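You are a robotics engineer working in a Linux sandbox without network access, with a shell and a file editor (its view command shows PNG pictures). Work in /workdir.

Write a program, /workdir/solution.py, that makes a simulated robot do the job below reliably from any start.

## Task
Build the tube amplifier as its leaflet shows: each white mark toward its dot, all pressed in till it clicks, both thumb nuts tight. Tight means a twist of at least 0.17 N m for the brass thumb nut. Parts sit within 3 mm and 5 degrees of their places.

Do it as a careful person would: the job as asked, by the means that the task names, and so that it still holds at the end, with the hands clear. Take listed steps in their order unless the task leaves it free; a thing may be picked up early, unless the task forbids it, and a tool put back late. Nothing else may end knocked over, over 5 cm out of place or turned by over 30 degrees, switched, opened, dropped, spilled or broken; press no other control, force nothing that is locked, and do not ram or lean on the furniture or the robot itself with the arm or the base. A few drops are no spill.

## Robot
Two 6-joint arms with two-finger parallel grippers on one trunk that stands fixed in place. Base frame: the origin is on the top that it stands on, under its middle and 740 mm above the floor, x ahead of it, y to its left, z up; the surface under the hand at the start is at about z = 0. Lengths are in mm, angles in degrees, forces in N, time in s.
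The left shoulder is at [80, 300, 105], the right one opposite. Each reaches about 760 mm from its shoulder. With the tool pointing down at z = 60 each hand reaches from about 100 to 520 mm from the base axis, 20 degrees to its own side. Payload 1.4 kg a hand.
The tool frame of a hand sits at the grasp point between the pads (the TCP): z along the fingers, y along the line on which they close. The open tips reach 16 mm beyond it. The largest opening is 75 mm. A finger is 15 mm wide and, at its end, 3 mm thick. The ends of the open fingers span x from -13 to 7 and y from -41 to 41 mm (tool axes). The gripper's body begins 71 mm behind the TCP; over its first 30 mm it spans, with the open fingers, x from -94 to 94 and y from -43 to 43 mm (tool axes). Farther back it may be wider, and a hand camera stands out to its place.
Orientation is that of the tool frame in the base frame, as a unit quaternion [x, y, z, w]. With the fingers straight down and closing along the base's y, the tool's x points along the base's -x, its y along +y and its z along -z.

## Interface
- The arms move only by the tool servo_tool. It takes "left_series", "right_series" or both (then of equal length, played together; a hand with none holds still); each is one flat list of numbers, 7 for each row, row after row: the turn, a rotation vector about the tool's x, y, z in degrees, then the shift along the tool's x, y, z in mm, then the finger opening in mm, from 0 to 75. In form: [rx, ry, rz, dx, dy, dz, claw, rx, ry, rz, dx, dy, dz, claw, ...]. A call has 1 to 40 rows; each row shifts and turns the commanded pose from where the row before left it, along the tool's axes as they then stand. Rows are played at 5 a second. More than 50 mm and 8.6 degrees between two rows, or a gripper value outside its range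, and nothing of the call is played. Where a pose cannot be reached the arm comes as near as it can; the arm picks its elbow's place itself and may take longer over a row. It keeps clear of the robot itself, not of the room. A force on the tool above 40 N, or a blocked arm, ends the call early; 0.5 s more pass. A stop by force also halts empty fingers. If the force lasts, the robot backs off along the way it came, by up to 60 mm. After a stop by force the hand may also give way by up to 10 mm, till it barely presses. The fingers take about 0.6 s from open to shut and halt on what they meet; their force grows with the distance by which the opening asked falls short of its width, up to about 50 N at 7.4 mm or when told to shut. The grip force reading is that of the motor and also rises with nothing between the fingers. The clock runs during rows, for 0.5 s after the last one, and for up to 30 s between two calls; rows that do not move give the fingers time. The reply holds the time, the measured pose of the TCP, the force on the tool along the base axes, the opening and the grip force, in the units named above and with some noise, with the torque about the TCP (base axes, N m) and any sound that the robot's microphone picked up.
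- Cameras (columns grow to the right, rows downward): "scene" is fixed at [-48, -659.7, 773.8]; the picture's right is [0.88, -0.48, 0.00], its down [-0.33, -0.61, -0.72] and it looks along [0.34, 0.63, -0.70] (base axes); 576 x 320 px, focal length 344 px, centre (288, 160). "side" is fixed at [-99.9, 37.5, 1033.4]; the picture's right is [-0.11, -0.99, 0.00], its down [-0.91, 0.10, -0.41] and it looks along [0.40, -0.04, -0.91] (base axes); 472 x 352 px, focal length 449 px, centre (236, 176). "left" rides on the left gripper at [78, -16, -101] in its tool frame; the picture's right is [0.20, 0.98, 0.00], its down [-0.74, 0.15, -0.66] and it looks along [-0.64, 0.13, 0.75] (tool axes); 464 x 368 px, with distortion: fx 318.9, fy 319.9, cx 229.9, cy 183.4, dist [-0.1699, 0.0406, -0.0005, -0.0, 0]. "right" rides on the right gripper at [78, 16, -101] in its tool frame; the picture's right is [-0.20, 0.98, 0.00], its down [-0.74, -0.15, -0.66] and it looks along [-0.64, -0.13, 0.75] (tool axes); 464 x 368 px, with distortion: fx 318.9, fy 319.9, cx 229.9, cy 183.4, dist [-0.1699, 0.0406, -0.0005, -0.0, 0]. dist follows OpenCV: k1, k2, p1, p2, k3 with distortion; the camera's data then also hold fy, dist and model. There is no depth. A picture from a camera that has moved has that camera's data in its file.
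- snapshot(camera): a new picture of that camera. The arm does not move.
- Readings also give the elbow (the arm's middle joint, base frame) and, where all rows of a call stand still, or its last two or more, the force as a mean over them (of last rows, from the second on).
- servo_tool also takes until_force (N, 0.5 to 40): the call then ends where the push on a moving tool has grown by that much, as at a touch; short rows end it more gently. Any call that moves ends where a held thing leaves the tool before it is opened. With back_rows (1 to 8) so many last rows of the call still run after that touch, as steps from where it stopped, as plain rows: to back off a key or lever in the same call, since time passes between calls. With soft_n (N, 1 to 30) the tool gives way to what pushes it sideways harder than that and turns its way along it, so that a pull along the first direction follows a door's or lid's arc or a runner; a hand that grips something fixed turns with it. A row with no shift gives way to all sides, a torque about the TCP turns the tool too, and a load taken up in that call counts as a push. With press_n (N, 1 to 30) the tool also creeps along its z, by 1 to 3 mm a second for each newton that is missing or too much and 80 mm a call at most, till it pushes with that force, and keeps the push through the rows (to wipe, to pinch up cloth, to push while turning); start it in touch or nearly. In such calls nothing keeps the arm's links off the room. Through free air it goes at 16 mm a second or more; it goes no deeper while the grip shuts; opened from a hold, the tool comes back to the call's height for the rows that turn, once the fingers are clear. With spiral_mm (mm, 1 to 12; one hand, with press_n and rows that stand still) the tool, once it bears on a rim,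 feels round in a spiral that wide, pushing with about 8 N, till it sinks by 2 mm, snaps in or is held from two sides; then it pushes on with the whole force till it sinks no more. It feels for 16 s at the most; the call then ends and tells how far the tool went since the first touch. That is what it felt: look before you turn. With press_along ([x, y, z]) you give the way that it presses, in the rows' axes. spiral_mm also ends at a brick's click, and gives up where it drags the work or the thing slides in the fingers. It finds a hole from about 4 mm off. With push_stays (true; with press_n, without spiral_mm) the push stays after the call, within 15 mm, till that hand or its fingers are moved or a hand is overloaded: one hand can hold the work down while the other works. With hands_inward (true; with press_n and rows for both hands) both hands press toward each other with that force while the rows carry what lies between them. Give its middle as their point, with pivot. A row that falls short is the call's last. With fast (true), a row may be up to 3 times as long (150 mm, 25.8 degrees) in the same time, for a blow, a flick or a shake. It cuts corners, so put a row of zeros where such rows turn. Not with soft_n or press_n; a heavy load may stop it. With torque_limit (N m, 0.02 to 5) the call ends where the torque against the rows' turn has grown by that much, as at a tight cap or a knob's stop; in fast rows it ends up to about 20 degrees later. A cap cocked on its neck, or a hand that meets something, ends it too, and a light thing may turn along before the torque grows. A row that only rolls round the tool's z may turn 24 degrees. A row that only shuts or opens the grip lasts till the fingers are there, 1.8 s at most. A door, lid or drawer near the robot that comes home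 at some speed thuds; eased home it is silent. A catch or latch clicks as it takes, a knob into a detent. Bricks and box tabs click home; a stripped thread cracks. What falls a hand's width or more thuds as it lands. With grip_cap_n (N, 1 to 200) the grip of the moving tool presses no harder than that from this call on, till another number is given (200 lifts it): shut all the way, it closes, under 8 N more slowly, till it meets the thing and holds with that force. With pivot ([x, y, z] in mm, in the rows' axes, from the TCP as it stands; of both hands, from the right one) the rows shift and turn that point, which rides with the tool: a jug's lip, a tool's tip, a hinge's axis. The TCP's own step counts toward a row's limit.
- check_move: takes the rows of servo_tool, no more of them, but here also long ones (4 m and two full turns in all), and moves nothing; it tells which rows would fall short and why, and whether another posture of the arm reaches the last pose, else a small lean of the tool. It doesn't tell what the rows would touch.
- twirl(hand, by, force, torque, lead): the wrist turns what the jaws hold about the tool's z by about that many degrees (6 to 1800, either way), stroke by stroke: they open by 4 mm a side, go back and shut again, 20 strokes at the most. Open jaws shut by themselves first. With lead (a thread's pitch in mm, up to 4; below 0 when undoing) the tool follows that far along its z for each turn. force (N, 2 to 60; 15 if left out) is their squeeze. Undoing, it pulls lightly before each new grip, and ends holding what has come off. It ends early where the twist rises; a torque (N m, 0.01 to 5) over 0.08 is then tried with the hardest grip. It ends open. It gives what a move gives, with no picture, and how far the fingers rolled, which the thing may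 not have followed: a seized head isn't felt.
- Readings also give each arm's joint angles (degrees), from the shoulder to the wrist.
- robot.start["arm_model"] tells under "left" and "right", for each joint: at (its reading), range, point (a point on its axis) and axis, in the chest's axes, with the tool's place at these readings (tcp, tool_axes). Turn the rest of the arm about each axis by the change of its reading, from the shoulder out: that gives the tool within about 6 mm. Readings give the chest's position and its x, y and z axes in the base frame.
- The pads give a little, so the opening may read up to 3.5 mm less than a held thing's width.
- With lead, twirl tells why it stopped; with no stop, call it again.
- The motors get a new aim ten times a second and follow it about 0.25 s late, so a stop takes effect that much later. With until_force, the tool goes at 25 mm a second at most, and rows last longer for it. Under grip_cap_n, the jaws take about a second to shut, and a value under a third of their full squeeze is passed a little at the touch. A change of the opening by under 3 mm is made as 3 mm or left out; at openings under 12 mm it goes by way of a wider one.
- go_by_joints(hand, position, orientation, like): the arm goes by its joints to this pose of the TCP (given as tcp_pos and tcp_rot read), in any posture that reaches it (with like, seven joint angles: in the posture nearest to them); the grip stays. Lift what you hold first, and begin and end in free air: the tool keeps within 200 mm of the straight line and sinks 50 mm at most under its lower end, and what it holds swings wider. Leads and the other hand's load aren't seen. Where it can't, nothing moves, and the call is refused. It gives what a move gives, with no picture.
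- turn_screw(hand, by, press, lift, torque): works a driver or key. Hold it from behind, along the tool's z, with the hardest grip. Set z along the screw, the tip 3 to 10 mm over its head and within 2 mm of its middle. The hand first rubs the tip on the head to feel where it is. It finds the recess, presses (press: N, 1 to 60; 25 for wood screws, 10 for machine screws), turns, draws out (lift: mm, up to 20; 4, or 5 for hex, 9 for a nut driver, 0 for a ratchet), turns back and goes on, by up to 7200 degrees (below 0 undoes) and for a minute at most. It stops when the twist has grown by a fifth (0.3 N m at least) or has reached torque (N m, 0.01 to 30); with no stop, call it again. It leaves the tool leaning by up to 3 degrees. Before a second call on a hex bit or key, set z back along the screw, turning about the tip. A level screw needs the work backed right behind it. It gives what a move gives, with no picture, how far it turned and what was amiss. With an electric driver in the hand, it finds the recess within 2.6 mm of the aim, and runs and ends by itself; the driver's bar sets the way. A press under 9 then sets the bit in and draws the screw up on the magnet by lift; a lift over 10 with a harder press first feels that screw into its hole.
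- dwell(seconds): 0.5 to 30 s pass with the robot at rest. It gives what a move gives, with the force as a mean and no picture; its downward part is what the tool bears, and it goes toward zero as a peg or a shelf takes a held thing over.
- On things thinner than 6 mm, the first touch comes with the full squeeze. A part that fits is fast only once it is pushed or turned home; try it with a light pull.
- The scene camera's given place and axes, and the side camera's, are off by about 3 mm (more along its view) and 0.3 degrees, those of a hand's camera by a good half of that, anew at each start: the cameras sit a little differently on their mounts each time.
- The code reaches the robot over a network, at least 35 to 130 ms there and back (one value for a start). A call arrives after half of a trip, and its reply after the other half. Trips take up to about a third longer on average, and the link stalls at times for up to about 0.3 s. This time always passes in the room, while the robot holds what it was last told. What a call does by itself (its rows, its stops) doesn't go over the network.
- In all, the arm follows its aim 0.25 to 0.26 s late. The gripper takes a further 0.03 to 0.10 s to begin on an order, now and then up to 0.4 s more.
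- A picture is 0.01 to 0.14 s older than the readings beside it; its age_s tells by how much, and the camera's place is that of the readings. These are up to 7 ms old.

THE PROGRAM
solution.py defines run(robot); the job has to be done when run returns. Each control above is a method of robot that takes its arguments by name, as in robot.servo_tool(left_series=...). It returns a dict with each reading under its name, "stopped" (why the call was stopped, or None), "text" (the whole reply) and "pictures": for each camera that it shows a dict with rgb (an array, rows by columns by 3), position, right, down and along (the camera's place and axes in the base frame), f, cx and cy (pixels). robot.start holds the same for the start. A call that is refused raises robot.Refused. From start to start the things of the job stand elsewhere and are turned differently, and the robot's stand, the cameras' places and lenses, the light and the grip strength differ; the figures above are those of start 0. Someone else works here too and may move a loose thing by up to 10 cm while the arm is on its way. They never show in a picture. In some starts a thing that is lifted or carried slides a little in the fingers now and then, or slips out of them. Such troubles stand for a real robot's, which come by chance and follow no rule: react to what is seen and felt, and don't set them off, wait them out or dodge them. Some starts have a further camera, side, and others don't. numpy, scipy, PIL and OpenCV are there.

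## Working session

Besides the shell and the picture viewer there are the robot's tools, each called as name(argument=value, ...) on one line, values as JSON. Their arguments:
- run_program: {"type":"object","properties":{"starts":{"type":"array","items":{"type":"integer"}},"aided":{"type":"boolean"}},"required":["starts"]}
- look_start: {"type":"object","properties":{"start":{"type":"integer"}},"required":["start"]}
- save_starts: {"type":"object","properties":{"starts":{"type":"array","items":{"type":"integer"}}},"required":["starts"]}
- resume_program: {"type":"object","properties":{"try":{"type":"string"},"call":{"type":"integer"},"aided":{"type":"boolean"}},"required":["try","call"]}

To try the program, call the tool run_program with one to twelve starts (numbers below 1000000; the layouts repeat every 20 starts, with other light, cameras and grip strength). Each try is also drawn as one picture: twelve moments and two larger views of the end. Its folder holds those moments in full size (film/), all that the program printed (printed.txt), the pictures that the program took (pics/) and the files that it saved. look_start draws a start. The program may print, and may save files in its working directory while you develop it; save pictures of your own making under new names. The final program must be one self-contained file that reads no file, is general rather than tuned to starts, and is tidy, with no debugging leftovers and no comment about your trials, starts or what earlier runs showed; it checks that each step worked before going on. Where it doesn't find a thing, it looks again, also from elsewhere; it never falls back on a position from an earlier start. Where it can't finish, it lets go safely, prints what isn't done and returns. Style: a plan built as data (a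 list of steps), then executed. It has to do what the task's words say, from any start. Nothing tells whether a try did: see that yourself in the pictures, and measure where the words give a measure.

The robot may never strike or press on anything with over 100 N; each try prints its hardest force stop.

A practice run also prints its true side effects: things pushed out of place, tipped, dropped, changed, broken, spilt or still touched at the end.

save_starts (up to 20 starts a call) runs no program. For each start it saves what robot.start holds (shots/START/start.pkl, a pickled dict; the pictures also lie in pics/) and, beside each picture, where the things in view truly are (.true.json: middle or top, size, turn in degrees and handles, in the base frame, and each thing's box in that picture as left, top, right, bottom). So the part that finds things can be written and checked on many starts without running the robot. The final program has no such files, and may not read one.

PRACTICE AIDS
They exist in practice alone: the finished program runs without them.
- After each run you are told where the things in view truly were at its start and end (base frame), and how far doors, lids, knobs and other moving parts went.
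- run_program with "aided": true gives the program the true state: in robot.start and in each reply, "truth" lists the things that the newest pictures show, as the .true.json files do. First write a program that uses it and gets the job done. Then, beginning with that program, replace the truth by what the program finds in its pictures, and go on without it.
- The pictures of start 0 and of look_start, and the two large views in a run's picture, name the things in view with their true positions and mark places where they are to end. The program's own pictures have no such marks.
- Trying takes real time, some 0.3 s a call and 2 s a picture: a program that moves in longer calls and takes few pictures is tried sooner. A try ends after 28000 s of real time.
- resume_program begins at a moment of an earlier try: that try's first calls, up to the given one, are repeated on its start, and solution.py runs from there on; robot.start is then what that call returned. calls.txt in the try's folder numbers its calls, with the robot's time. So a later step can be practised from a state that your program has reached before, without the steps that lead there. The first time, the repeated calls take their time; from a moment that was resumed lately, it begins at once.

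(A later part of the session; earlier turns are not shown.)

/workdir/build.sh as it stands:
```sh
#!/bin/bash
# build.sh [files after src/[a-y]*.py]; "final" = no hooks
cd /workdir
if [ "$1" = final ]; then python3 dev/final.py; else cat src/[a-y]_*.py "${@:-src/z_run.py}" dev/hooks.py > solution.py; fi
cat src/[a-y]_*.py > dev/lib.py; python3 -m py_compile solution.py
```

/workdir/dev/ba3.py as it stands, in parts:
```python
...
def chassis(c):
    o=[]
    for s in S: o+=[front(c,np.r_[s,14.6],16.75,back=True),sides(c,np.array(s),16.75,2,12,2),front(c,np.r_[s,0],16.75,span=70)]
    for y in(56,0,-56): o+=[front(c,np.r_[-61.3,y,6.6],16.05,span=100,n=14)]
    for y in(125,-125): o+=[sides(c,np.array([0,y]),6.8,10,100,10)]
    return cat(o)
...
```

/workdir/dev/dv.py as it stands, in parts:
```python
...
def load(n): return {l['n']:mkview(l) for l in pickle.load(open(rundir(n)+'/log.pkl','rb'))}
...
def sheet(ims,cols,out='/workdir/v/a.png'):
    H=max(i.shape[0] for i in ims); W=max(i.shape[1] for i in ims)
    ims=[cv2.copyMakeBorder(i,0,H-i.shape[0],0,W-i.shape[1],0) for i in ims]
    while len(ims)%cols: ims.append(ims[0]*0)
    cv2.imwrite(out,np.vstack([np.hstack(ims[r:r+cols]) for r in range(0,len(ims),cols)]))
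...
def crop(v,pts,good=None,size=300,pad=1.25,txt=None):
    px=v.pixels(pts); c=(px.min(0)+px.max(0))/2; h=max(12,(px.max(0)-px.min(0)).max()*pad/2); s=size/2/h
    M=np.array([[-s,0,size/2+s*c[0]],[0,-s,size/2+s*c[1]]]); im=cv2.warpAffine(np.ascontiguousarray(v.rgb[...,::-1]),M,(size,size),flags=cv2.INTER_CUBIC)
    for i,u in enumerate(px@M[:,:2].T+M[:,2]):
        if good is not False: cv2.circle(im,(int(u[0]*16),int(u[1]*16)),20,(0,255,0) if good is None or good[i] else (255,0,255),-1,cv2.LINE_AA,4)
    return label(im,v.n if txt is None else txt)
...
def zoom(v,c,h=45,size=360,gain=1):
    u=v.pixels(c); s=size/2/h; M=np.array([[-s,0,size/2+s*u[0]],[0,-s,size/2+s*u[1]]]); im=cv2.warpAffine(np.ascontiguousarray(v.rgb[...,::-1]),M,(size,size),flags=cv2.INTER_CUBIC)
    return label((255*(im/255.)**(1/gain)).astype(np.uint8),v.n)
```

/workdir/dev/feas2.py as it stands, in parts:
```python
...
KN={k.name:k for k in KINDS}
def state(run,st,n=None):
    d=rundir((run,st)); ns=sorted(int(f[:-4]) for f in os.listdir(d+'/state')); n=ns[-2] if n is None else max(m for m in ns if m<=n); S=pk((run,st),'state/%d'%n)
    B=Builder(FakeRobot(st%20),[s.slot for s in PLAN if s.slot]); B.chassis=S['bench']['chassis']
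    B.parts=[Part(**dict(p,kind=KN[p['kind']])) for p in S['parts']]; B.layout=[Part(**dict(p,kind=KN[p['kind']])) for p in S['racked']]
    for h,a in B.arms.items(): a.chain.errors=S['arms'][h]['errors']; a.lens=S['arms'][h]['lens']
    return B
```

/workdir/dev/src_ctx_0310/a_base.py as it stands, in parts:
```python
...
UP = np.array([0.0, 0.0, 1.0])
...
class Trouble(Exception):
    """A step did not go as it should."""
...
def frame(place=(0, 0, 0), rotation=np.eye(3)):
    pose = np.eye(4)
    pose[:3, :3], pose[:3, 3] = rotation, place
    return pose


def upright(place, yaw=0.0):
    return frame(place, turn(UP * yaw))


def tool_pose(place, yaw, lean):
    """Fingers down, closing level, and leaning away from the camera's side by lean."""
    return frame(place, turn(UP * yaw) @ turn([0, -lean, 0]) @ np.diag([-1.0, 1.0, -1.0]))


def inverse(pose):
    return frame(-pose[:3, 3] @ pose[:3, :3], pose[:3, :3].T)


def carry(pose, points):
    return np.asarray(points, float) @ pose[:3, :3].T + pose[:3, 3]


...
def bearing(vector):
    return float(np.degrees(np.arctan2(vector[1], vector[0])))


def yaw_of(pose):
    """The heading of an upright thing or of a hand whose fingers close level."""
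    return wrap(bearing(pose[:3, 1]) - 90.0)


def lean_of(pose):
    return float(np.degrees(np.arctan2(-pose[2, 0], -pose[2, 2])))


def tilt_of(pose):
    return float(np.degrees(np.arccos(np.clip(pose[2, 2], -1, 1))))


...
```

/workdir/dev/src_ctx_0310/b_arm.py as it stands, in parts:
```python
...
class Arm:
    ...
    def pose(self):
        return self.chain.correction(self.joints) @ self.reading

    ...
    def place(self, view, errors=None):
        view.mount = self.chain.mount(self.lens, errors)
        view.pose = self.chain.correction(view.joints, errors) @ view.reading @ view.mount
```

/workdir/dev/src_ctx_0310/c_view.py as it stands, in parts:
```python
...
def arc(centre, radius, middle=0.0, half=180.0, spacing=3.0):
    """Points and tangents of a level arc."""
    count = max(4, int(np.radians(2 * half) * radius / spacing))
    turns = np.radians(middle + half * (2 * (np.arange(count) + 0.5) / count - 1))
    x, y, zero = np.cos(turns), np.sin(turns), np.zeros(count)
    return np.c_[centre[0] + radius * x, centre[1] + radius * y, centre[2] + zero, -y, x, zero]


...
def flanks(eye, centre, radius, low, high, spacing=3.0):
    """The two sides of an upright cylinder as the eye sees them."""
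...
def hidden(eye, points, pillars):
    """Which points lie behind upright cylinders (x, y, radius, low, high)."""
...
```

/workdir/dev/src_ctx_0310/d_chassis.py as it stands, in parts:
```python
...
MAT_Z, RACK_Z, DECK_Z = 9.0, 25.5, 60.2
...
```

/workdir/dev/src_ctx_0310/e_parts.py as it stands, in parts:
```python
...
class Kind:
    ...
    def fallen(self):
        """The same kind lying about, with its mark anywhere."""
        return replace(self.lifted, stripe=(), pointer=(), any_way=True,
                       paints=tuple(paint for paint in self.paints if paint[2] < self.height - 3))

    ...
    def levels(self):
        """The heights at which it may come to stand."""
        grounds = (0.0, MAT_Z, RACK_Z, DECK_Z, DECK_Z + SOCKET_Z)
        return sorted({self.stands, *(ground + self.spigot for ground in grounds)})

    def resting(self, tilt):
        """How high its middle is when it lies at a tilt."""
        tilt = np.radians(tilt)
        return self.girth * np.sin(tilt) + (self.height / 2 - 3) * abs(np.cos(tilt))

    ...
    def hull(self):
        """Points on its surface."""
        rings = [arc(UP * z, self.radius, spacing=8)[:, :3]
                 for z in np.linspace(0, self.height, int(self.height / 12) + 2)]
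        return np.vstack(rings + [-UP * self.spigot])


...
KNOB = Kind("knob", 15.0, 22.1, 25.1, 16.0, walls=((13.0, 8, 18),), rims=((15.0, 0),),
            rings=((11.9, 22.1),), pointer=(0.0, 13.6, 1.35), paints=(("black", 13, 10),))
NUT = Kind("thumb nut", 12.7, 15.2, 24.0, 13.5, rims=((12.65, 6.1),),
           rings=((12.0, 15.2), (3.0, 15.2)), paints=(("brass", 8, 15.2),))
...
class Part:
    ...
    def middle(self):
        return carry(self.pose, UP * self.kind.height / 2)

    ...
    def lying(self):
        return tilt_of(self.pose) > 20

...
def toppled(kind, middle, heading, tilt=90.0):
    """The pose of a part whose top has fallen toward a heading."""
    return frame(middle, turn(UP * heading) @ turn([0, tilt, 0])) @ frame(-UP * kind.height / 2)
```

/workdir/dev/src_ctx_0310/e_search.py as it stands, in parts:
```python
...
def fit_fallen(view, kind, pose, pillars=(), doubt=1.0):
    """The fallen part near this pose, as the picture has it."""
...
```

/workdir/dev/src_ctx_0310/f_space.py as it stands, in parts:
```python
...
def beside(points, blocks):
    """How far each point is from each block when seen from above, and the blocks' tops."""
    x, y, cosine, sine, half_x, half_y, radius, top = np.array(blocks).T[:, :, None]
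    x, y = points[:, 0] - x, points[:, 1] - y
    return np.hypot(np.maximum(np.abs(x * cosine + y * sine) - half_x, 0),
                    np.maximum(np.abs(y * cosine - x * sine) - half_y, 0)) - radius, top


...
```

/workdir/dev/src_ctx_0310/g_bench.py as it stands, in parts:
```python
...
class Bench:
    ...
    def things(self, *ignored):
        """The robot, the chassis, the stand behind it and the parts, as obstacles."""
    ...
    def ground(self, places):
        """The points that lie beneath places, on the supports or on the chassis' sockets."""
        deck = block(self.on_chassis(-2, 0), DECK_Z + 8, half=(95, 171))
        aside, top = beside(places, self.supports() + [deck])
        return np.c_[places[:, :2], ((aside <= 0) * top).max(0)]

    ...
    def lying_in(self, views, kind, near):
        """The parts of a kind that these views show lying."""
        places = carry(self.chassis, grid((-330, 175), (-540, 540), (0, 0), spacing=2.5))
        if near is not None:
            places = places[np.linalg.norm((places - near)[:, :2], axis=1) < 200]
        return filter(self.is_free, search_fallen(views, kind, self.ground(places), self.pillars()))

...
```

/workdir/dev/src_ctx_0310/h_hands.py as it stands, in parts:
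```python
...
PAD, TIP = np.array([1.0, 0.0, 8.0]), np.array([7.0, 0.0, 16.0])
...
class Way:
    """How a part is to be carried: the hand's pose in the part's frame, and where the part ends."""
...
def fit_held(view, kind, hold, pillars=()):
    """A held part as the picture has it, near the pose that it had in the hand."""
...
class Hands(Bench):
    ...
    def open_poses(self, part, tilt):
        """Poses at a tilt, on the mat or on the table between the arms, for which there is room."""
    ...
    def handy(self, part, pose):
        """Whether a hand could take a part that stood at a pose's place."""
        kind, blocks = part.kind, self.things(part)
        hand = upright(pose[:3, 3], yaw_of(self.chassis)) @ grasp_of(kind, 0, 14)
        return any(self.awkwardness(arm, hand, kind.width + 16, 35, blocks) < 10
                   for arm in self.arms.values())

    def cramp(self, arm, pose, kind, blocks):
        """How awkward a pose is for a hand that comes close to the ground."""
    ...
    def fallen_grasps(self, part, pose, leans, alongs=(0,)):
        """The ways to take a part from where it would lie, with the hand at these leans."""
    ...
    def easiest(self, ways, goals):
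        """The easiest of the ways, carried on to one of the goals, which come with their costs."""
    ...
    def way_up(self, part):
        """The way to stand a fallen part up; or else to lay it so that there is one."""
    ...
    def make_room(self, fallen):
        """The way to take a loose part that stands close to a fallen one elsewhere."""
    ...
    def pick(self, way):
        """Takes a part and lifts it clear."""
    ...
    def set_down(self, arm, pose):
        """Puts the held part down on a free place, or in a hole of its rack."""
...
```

```bash
cd /workdir; for d in 032_start0 039_start8011 039_start9012 041_start13 041_start9 042_start116 043_start115 046_start8002; do echo "== $d"; grep -n -i "left the tool\|thud" runs/$d/io.txt | head -2 | cut -c1-70; grep -h "TROUBLE\|NOTE gathered\|NOTE stood" runs/$d/out.txt | grep -v FORCED | head -4 | cut -c1-150; grep "not done" runs/$d/printed.txt | head -1; done
```

```text
== 032_start0
78:78 154.5 servo left 23 {} [417.1, 348.0, 156.6] F [1.3, 0.0, 0.0] M
[78] TROUBLE left transformer stopped in row 4 (left hand): the held thing left the tool; the commanded pose is now the measured one
== 039_start8011
130:130 211.6 servo right 19 {} [414.0, -302.4, 206.2] F [1.4, 0.0, -0
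[130] TROUBLE fit the right transformer stopped in row 8 (right hand): the held thing left the tool; the commanded pose is now the measured one
[142] NOTE gathered transformer [ 418.8 -300.5  159.6] 1 [ 414.4 -256.3   26.2]
[196] TROUBLE fit the right transformer a transformer is not to be found
[200] TROUBLE fit the right transformer a transformer is not to be found
not done: fit the right transformer
== 039_start9012
117:117 191.7 servo left 22 {} [410.8, 326.3, 163.2] F [0.9, 0.1, 0.2]
[78] TROUBLE fit the left transformer the left hand finds no free way
[117] TROUBLE fit the left transformer stopped in row 5 (left hand): the held thing left the tool; the commanded pose is now the measured one
[125] NOTE gathered transformer [411.3 326.5 121.1] 0 [419.9 341.7  25.8]
[844] TROUBLE fit the left shield the shield is not where it was
not done: fit the left shield
== 041_start13
183:183 339.7 servo right 9 {} [384.3, -361.9, 116.3] F [-1.2, -0.3, -
== 041_start9
146:146 256.0 servo left 19 {} [387.8, 350.6, 160.8] F [-0.6, -0.3, -0
201:201 340.9 servo right 6 {} [288.3, -249.1, 186.8] F [-1.7, 0.7, -0
[89] TROUBLE small tube left hand out of reach, approached as far as the arm can: row 13 (row 13: the arm would meet the robot's body; short by 5.0 mm
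[146] TROUBLE transformer stopped in row 6 (left hand): the held thing left the tool; the commanded pose is now the measured one
[169] TROUBLE small tube the right hand finds no free way
[210] TROUBLE capacitor the right hand finds no free way
== 042_start116
728:705 951.7 servo right 21 {} [202.3, -253.9, 53.5] F [1.8, 1.0, 1.4
[705] TROUBLE fit the right thumb nut stopped in row 1 (right hand): the held thing left the tool; the commanded pose is now the measured one
[713] NOTE gathered thumb nut [ 205.4 -256.7   31.6] 0 [ 202.5 -258.9    9.7]
== 043_start115
11:78 152.5 servo left 25 {} [195.9, 158.1, 124.0] F [-0.3, 0.8, 2.8] 
[78] TROUBLE stopped in row 22 (left hand): the held thing left the tool; the commanded pose is now the measured one
== 046_start8002
1052:1010 1523.3 servo right 17 {} [302.2, -225.5, 165.9] F [0.1, 1.0,
[1010] TROUBLE fit the right thumb nut stopped in row 8 (right hand): the held thing left the tool; the commanded pose is now the measured one
[1018] NOTE gathered thumb nut [ 304.5 -222.1  147.4] 0 [ 338.2 -209.9   17.5]
[1024] TROUBLE fit the right thumb nut there is no way to hold the fallen thumb nut
[1032] TROUBLE fit the right thumb nut there is no way to hold the fallen thumb nut
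not done: fit the right thumb nut
```

```bash
cd /workdir; ./p <<'E'
# knob shape from held views
items=[]
for st in (103,107,109):
    V=load((42,st))
    for n,v in V.items():
        if v.notes['held']=='knob' and v.notes['where'].split('<')[0] in('insert','pick'):
            f=fit_held(v,KNOB,v.notes['hold']); items.append((v,f))
ims=[zoom(v,f.middle,60,300,1.6) for v,f in items[::2][:8]]
sheet(ims,4)
E
```

```text
(no output)
```

View /workdir/v/a.png

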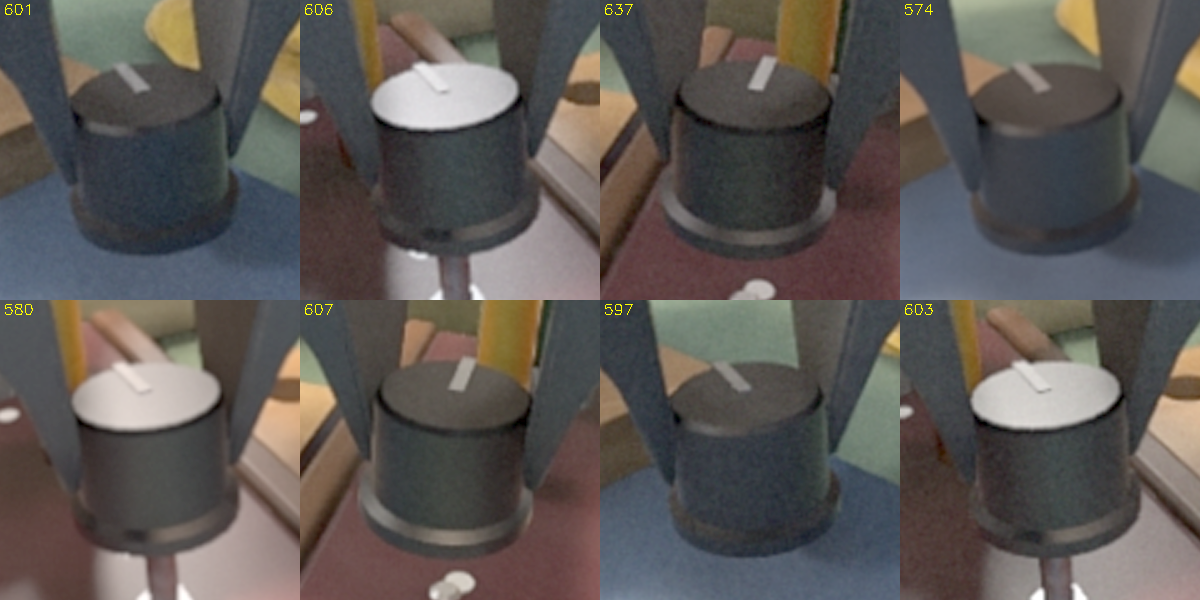

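```bash
cd /workdir; ./p <<'E'
sub('e_parts','''    any_way: bool = False           # whether it may be seen from below, too
''','''    solids: tuple = ()              # of a squat part, the cylinders that it is made of
    falls: tuple = (90,)            # the tilts at which it comes to lie
    any_way: bool = False           # whether it may be seen from below, too
''')
sub('e_parts','''        tilt = np.radians(tilt)
        return self.girth * np.sin(tilt) + (self.height / 2 - 3) * abs(np.cos(tilt))

    def body(self, eye, spacing=3.0):
        axis = np.zeros(2)
''','''        sine, cosine = np.sin(np.radians(tilt)), np.cos(np.radians(tilt))
        return max(radius * sine + (self.height / 2 - end) * cosine
                   for radius, *ends in self.solids or [(self.girth, 3, self.height - 3)]
                   for end in ends)

    def solid_edges(self, eye, spacing):
        """What the eye sees of its cylinders and their bore."""
        shapes = [flanks(eye, np.zeros(2), *solid, spacing) for solid in self.solids]
        shapes += [arc(UP * end, radius, spacing=spacing) for radius, *ends in self.solids
                   for end in ends if radius == self.radius or end in (0, self.height)]
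        shapes += [arc(UP * z, radius, spacing=spacing) for radius, z in self.rings if radius < 5]
        shape = np.vstack(shapes)
        cores = [(0, 0, radius - 0.3, low + 0.1, high - 0.1) for radius, low, high in self.solids]
        return shape[~hidden(eye, shape[:, :3], cores)]

    def body(self, eye, spacing=3.0):
        if self.solids and self.any_way:
            return self.solid_edges(eye, 0.7 * spacing)
        axis = np.zeros(2)
''')
sub('e_parts','IN_RACK = dict(stands=RACK_Z, spigot=13.5, pins=(8.7, -10, -1.5))','IN_RACK = dict(stands=RACK_Z, spigot=13.5, pins=(8.7, -10, -1.5), falls=(90, 50, 32))')
sub('e_parts','''paints=(("black", 13, 10),))
''','''paints=(("black", 13, 10),),
            hue="black", solids=((15.0, 0, 2.5), (12.8, 2.5, 22.1)), falls=(97, 180))
''')
sub('e_parts','''paints=(("brass", 8, 15.2),))
''','''paints=(("brass", 8, 15.2), ("brass", 9, 11)),
           hue="brass", solids=((7.5, 0, 6.1), (12.7, 6.1, 15.2)), falls=(90, 51, 180))
''')
sub('e_parts','''        return self.middle[2] + (self.kind.resting(tilt_of(self.pose)) if self.lying
                                 else self.kind.height / 2)''','''        return self.middle[2] + (self.kind.resting(180 - tilt_of(self.pose)) if self.lying
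                                 else self.kind.height / 2)''')
sub('e_search','''    tilts = [(90, 6)] + [(50, 3), (32, 2)] * bool(kind.spigot)
''','')
sub('e_search','itertools.product(views, tilts)','itertools.product(views, zip(kind.falls, (6, 3, 2)))')
sub('h_hands','''        kind = arm.part.kind if arm.part.turned else arm.part.kind.fallen
''','''        part = arm.part
        kind = part.kind.fallen if part.kind.marked and not part.turned else part.model
''')
E
./build.sh; cat dev/t_find.py; cat dev/feas2.py | head -30
```

```text
from feas2 import *
import lib
lib.say=lambda *a:print(*a,flush=True) if 'stock' in a[0] else None
CASES={'6016a':(6016,256,300,RECTIFIER),'6017':(6017,83,125,TRANSFORMER),'6018':(6018,328,372,CAPACITOR),'6019':(6019,375,415,POWER_TUBE),'6020':(6020,83,125,TRANSFORMER),'6022':(6022,217,262,POWER_TUBE),'6023':(6023,284,326,RECTIFIER),'6016b':(6016,520,562,RECTIFIER),'6021':(6021,227,270,SMALL_TUBE),'6014':(6014,576,620,SHIELD)}
for c in sys.argv[1:]:
    st,a,b,k=CASES[c]; V=load((46,st)); B=state(46,st,a)
    views=[v for n,v in V.items() if a<n<=b and 'looks' in v.notes['where']]
    B.parts=[Part(KN[n],p,1,True,f) for n,p,f in views[0].notes['parts']]
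    T=[(t['name'][:10],np.round(t['centre']).tolist(),t['tilt']) for v in views for t in v.truth or [] if t['tilt']>15]
    print(c,k.name,len(views),'lacking',B.lacking(k),'true',list({t[0]:t for t in T}.values())); t=time.time()
    B.take_stock(views,k,True); print('   %.0fs'%(time.time()-t),flush=True)
from dv import *
import os,sys,collections
src=open('/workdir/src/z_run.py').read(); exec(src[:src.index('ATTEMPTS')])
KN={k.name:k for k in KINDS}
def state(run,st,n=None):
    d=rundir((run,st)); ns=sorted(int(f[:-4]) for f in os.listdir(d+'/state')); n=ns[-2] if n is None else max(m for m in ns if m<=n); S=pk((run,st),'state/%d'%n)
    B=Builder(FakeRobot(st%20),[s.slot for s in PLAN if s.slot]); B.chassis=S['bench']['chassis']
    B.parts=[Part(**dict(p,kind=KN[p['kind']])) for p in S['parts']]; B.layout=[Part(**dict(p,kind=KN[p['kind']])) for p in S['racked']]
    for h,a in B.arms.items(): a.chain.errors=S['arms'][h]['errors']; a.lens=S['arms'][h]['lens']
    return B
```

```bash
cd /workdir; grep -n "stock\|TROUBLE\|NOTE" runs/048_start243/out.txt | head -20 | cut -c1-220; ./p <<'E'
from feas2 import *
lib.say=lambda *a:print(*a,flush=True)
V=load((48,243)); B=state(48,243,264)
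views=[V[n] for n in (266,268,270,272)]
B.parts=[Part(KN[n],p,1,True,f) for n,p,f in views[0].notes['parts']]
t=time.time()
for vs in (views[:2],views,[v for n,v in V.items() if 264<n<300 and 'looks' in v.notes['where']]):
    F=list(B.lying_in(vs,NUT,None)); print(len(vs),[(p.middle.round(1).tolist(),round(p.heading),round(tilt_of(p.pose)),round(float(p.merit),2)) for p in F],time.time()-t)
p=F[0]; ims=[]
for n in (266,268,270,282):
    v=V[n]; f=fit_fallen(v,NUT,p.pose); print(n,f.middle,f.heading,tilt_of(f.pose),f.merit); ims.append(crop(v,carry(f.pose,NUT.fallen.body(carry(inverse(f.pose),v.eye))[:,:3]),None,300,1.6))
sheet(ims,4)
E
```

```text
4:[57]   stock guard bar [([198.0, -39.0, 24.0], 0, 1.1), ([197.0, -6.0, 24.0], 0, 0.32), ([198.0, -71.0, 24.0], 0, 0.22)]
5:[57]   stock transformer [([416.0, -340.0, 55.0], 0, 2.07), ([414.0, 339.0, 54.0], 0, 1.38), ([305.0, -480.0, 56.0], 0, 0.15)]
6:[57]   stock capacitor [([414.0, 265.0, 58.0], 0, 1.69), ([418.0, -415.0, 57.0], 0, 1.39)]
7:[57]   stock power tube [([413.0, 189.0, 66.0], 0, 1.99), ([416.0, -265.0, 65.0], 0, 0.95)]
8:[57]   stock rectifier tube [([341.0, -265.0, 71.0], 0, 1.92)]
9:[57]   stock thumb nut [([261.0, -266.0, 17.0], 0, 2.27), ([201.0, -267.0, 17.0], 0, 0.84)]
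10:[57]   stock knob [([260.0, 341.0, 21.0], 0, 1.35), ([263.0, -417.0, 20.0], 0, 1.22), ([361.0, -324.0, 20.0], 0, 0.13)]
11:[57]   stock shield [([260.0, 190.0, 36.0], 0, 2.29), ([262.0, -341.0, 35.0], 0, 1.26), ([259.0, 265.0, 36.0], 0, 1.24)]
12:[57]   stock small tube [([339.0, 264.0, 37.0], 0, 1.8), ([339.0, 190.0, 37.0], 0, 1.7), ([341.0, -341.0, 38.0], 0, 1.65), ([328.0, 252.0, 37.0], 0, 0.41)]
13:[57] NOTE survey 0 []
56:[111] TROUBLE fit the right thumb nut stopped in row 4 (right hand): the held thing left the tool; the commanded pose is now the measured one
58:[117]   stock thumb nut [([270.0, -266.0, 17.0], 0, 0.74), ([383.0, -151.0, 82.0], 87, -0.13), ([279.0, -111.0, 83.0], 80, -0.18), ([354.0, -233.0, 22.0], 89, -0.23)]
59:[117] NOTE gathered thumb nut [ 280.3 -249.6   82.9] 0 [ 269.8 -266.4    9.5]
124:[197] TROUBLE fit the right thumb nut right hand out of reach, approached as far as the arm can: row 1 (row 1: joint 4 at its end (1 is at the shoulder); short by 4.0 mm and 1.0 degrees)
126:[200] TROUBLE fit the right thumb nut right hand out of reach, approached as far as the arm can: row 2 (row 2: joint 4 at its end (1 is at the shoulder); short by 4.0 mm and 0.0 degrees)
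128:[203] TROUBLE fit the right thumb nut right hand out of reach, approached as far as the arm can: row 2 (row 2: joint 4 at its end (1 is at the shoulder); short by 5.0 mm and 0.0 degrees)
130:[206] TROUBLE fit the right thumb nut right hand out of reach, approached as far as the arm can: row 2 (row 2: joint 4 at its end (1 is at the shoulder); short by 4.0 mm and 0.0 degrees)
132:[209] TROUBLE fit the right thumb nut right hand out of reach, approached as far as the arm can: row 2 (row 2: joint 4 at its end (1 is at the shoulder); short by 4.0 mm and 0.0 degrees)
173:[262] TROUBLE fit the left thumb nut stopped in row 6 (right hand): the held thing left the tool; the commanded pose is now the measured one
175:[268]   stock thumb nut [([279.0, -205.0, 81.0], 105, 0.56), ([376.0, -242.0, 37.0], 88, 0.2)]
2 [([184.8, -261.8, 20.2], 174, 91, 0.95), ([179.0, -261.1, 19.7], -7, 89, 0.49), ([188.3, -261.5, 9.6], -158, 37, 0.13), ([182.5, -261.8, 19.1], 168, 26, 0.12), ([191.4, -264.8, 7.9], 20, 147, 0.0), ([183.3, -264.3, 15.6], 90, 48, -0.02)] 2.222810983657837
4 [([185.2, -261.7, 19.0], 176, 92, 0.99), ([179.5, -261.2, 18.5], -4, 87, 0.84), ([182.5, -261.8, 19.1], 168, 26, 0.04), ([191.4, -264.8, 7.9], 20, 147, 0.0), ([188.3, -261.5, 9.6], -158, 37, -0.02), ([180.6, -261.2, 22.7], -13, 157, -0.15), ([183.3, -264.3, 15.6], 90, 48, -0.17)] 6.740636348724365
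17 [([185.2, -262.9, 18.3], 176, 92, 1.91), ([178.7, -260.6, 17.6], -4, 92, 0.74), ([388.6, -155.1, 81.2], -89, 90, 0.0), ([379.7, -55.2, 77.6], 170, 91, 0.0), ([388.6, -155.1, 81.2], 91, 90, 0.0)] 23.89812707901001
266 [ 184.37 -261.42   20.91] 175.0755018439598 90.77691290731336 0.9425287356321839
268 [ 185.66 -262.26   18.81] 172.85609356863486 91.08447783874874 0.9404761904761905
270 [ 185.7  -264.2    14.11] 178.2605542047558 93.59203204916987 0.6558208489388264
282 [ 183.93 -261.99   19.54] 175.28731195779687 89.92903463768536 0.797752808988764
```

View /workdir/v/a.png

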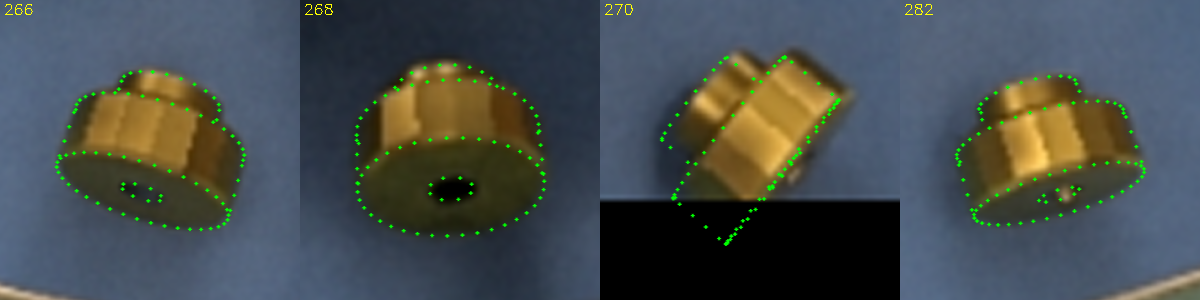

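```bash
cd /workdir; ./p <<'E'
from feas2 import *
B=state(42,103,700); print(len([p for p in B.parts if not p.fitted]),B.chassis[:3,3])
arm=B.arms['right']; blocks=B.things()
print('rows y, cols x; feasible lean range for any yaw (min..max)')
for y in (120,40,-40,-120,-180,-240,-300,-360,-420):
    row=[]
    for x in (120,150,180,210,240,270,310,350):
        g=B.ground(np.array([[x,y,0.]]))[0]; ok=[]
        for lean in range(-38,50,4):
            for yaw in range(-120,121,15):
                P=tool_pose(g+UP*12.7,yaw,lean)@frame(-PAD)
                if np.isfinite(B.cramp(arm,P,NUT,blocks)): ok.append(lean); break
        row.append('%3d..%-3d'%(min(ok),max(ok)) if ok else '   -    ')
    print('%5d'%y,*row,flush=True)
E
```

```text
3 [351.76 -37.94  60.2 ]
rows y, cols x; feasible lean range for any yaw (min..max)
  120 -18..46   10..10     -        -        -        -        -        -    
   40 -14..46   10..10     -        -        -       6..18     -        -    
  -40 -22..46   10..10     -        -        -      14..46   42..46     -    
 -120 -22..42   10..10     -        -      46..46  -14..46     -        -    
 -180 -26..14   10..10     -        -      46..46   18..46  -38..46  -38..46 
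 -240    -        -     -26..14  -22..46  -26..38  -38..46  -38..46  -38..46 
 -300    -        -     -38..-6  -38..42  -38..46  -38..46     -     -38..46 
 -360    -        -     -38..14  -38..46  -38..46  -38..46     -     -38..46 
 -420 -38..6   -18..14  -38..46  -38..46  -38..46  -38..46     -     -38..46 
```

```bash
cd /workdir; ./p <<'E'
sub('e_parts','''        """Where its top points when it is lying."""
        return bearing(self.pose[:3, 2])
''','''        """Where its top has fallen to when it is lying."""
        return yaw_of(self.pose)

    @property
    def overturned(self):
        return tilt_of(self.pose) > 150

    @property
    def width(self):
        """The grip's opening when it is held as it lies."""
        return 2 * self.kind.radius - 1 if self.overturned else self.kind.width
''')
sub('h_hands','''    goal: np.ndarray = None
''','''    goal: np.ndarray = None
    start: np.ndarray = None
''')
sub('h_hands','''            if levels.max() == levels.min() <= MAT_Z and beside(hull, blocks)[0].min() > 8:
                rise = kind.girth if tilt > 45 else place[2] - hull[:, 2].min()
''','''            if levels.max() == levels.min() <= MAT_Z and beside(hull, blocks)[0].min() > 8:
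                rise = kind.resting(tilt) if tilt else kind.height / 2 + kind.spigot
''')
sub('h_hands','''            ways.append(Way(cost, arm, part, grasp))
        return sorted((way for way in ways if np.isfinite(way.cost)), key=lambda way: way.cost)
''','''            ways.append(Way(cost, arm, part, grasp, start=pose))
        return [way for way in ways if np.isfinite(way.cost)]
''')
sub('h_hands','''        best = Way(np.inf)
        for way in ways:
            blocks''','''        best = Way(np.inf)
        for way in sorted(ways, key=lambda way: way.cost):
            blocks''')
sub('h_hands','def fallen_grasps(self, part, pose, leans, alongs=(0,)):','def fallen_grasps(self, part, pose, leans):')
sub('h_hands','''        kind, blocks, ways = part.kind, self.things(part), []
''','''        kind, blocks, ways = part.kind, self.things(part), []
        alongs = (-3, -7, -10) if kind.solids else (0, 12, -12)
''')
cut('h_hands','    def way_up(self, part):','    def make_room','''    def way_up(self, part):
        """The way to stand a fallen part up; or else to lay it so that there is one.

        A squat part is let go of before it has quite come round, and tips the rest of the way.
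        """
        kind = part.kind
        starts = [part.pose @ upright((0, 0, 0), spin)
                  for spin in range(0, 180 if part.overturned else 1, 30)]
        ways = [way for start in starts
                for way in self.fallen_grasps(part, start, range(-38, 47, 4))]
        if not ways:
            return Way(np.inf)
        way = self.easiest(ways, [(0, pose) for pose in self.open_poses(part, 25 * bool(kind.solids))
                                  if self.handy(part, pose)])
        for tilt in (kind.falls[0] + 15, 180) if part.overturned else kind.falls[:1]:
            way = way if way.arm else self.easiest(ways, [
                (onward.cost, bed) for bed in self.open_poses(part, tilt)
                for onward in self.fallen_grasps(part, bed, [-34]) if lean_of(onward.grasp) > 0])
        return way

''')
cut('h_hands','        flat = self.ground(seen.middle[None])[0]','        self.pick(way)\n        self.set_down(way.arm, way.goal)\n        if way.part','''        kind, tilt = part.kind, tilt_of(seen.pose)
        fall = min(kind.falls if kind.solids else [90], key=lambda fall: abs(fall - tilt))
        flat = self.ground(seen.middle[None])[0] + UP * kind.resting(fall)
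        rests = abs(tilt - fall) < 8 + 6 * bool(kind.solids) and abs(flat[2] - seen.middle[2]) < 5
        part.pose = toppled(kind, flat, seen.heading, fall) if rests else seen.pose
        way = self.way_up(part)
        part.pose = way.start if way.arm else part.pose
        way = way if way.arm else self.make_room(part)
''')
sub('h_hands','''                part.pose = toppled(part.kind, middle, seen.heading, tilt_of(part.pose))
''','''                heading = (part if part.overturned else seen).heading
                part.pose = toppled(part.kind, middle, heading, tilt_of(part.pose))
''')
sub('h_hands','''        if abs(arm.opening - kind.width) > 3:
            raise Trouble("the fingers missed''','''        if abs(arm.opening - part.width) > 3:
            raise Trouble("the fingers missed''')
sub('h_hands','''        if abs(arm.opening - kind.width) > 3:
            raise Trouble("the %s is lost''','''        if abs(arm.opening - part.width) > 3:
            raise Trouble("the %s is lost''')
sub('j_nuts','abs(arm.opening - part.kind.width) > 3','abs(arm.opening - part.width) > 3')
E
grep -n "heading" src/*.py | head -30; sed -n 60,115p src/f_space.py
```

```text
src/a_base.py:102:    """The heading of an upright thing or of a hand whose fingers close level."""
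src/e_parts.py:207:    def heading(self):
src/e_parts.py:228:        pose = toppled(self.kind, self.middle, self.heading + 180, 180 - tilt_of(self.pose))
src/e_parts.py:251:        middle = upright(carry(self.pose, UP * (kind.height - half)), self.heading)
src/e_parts.py:259:def toppled(kind, middle, heading, tilt=90.0):
src/e_parts.py:260:    """The pose of a part whose top has fallen toward a heading."""
src/e_parts.py:261:    return frame(middle, turn(UP * heading) @ turn([0, tilt, 0])) @ frame(-UP * kind.height / 2)
src/e_search.py:142:    for heading in range(0, 360, 6) if len(places) else ():
src/e_search.py:143:        pose = toppled(kind, (0, 0, 0), heading, tilt)
src/e_search.py:149:        found += [(scores[i], toppled(kind, best[i], bearing(best[i] - view.eye) + heading, tilt))
src/g_bench.py:7:# Places in the chassis' frame at which the arms look for parts, with the headings of these looks,
src/g_bench.py:125:    def outlook(self, arm, point, heading, distance):
src/g_bench.py:126:        """A free pose from which the camera sees a point, from about this heading and distance."""
src/g_bench.py:131:            pose = tool_pose((0, 0, 0), heading + aside, lean)
src/g_bench.py:232:        along = part.heading - yaw_of(self.chassis)
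src/g_bench.py:261:                for x, y, heading in SURVEY_SPOTS + FURTHER_SPOTS * again:
src/g_bench.py:263:                    views += self.looks(arm, [spot], arm.side * (heading + aside))
src/h_hands.py:182:        for place, heading in itertools.product(self.ground(places), range(0, 360, 30)):
src/h_hands.py:183:            pose = toppled(kind, place, heading, tilt)
src/h_hands.py:281:        part.pose = toppled(kind, flat, seen.heading, fall) if rests else seen.pose
src/h_hands.py:329:                heading = (part if part.overturned else seen).heading
src/h_hands.py:330:                part.pose = toppled(part.kind, middle, heading, tilt_of(part.pose))
    """At the first of the places that the arm reaches well, the pose that leans least; or None."""
    leans = np.arange(lean, max(60, lean + 7), 3)
    for margin, place, more in itertools.product(margins, places, leans):
        pose = tool_pose(place, yaw, more)
        if arm.chain.reaches(pose, margin):
            return pose
    return None


def stations(arm, start, goal):
    """Poses by way of which a hand may get from start to goal."""
    found = []
    for pose, back, rise in itertools.product((start, goal), (0, 50, 110), (0, 35, 70, 110, 150)):
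        place = pose[:3, 3] + UP * rise - turn(UP * yaw_of(pose))[:, 0] * back
        if (back or rise) and place[2] < 275:
            found.append(within_reach(arm, [place], yaw_of(pose), lean_of(pose)))
    for y, z in itertools.product(np.arange(-100, 301, 100) * arm.side, (170, 240)):
        place = np.array([250.0, y, z])
        found.append(within_reach(arm, [place], bearing(place - arm.base) / 2, 12))
    return [pose for pose in found if pose is not None]


def route(arm, goal, points, blocks):
    """The poses of a short way to the goal on which the points keep clear of the blocks."""
    start = arm.pose
    least = min(4.0, *(room_for(arm, pose, points, blocks) - 1.5 for pose in (start, goal)))
    nodes = [start, goal] + stations(arm, start, goal)
    places = np.array([carry(node, [(0, 0, 0), (80, 0, -100)]).ravel() for node in nodes])
    costs = np.linalg.norm(places[:, None] - places, axis=2) + 15.0

    def hazard(first, second):
        total = 0.0
        for pose in between(first, second, 12.0, 5.0)[::-1]:
            room, lowest = room_for(arm, pose, points, blocks), carry(pose, points)[:, 2].min()
            far = np.linalg.norm(gap(start, pose)) > 25
            if room < least or far and not arm.chain.reaches(pose, 1.5):
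                return np.inf
            total += 0.5 * max(0.0, 25.0 - room) ** 2 + 0.5 * max(0.0, 75.0 - lowest)
        return total

    checked = set()
    while True:
        lengths, previous = dijkstra(costs, indices=0, return_predecessors=True)
        if not np.isfinite(lengths[1]):
            raise Trouble("the %s hand finds no free way" % arm.name)
        way = [1]
        while way[0]:
            way.insert(0, previous[way[0]])
        legs = [leg for leg in zip(way, way[1:]) if leg not in checked]
        if not legs:
            return [nodes[index] for index in way[1:]]
        for first, second in legs:
            costs[first, second] += hazard(nodes[first], nodes[second])
        checked.update(legs)
```

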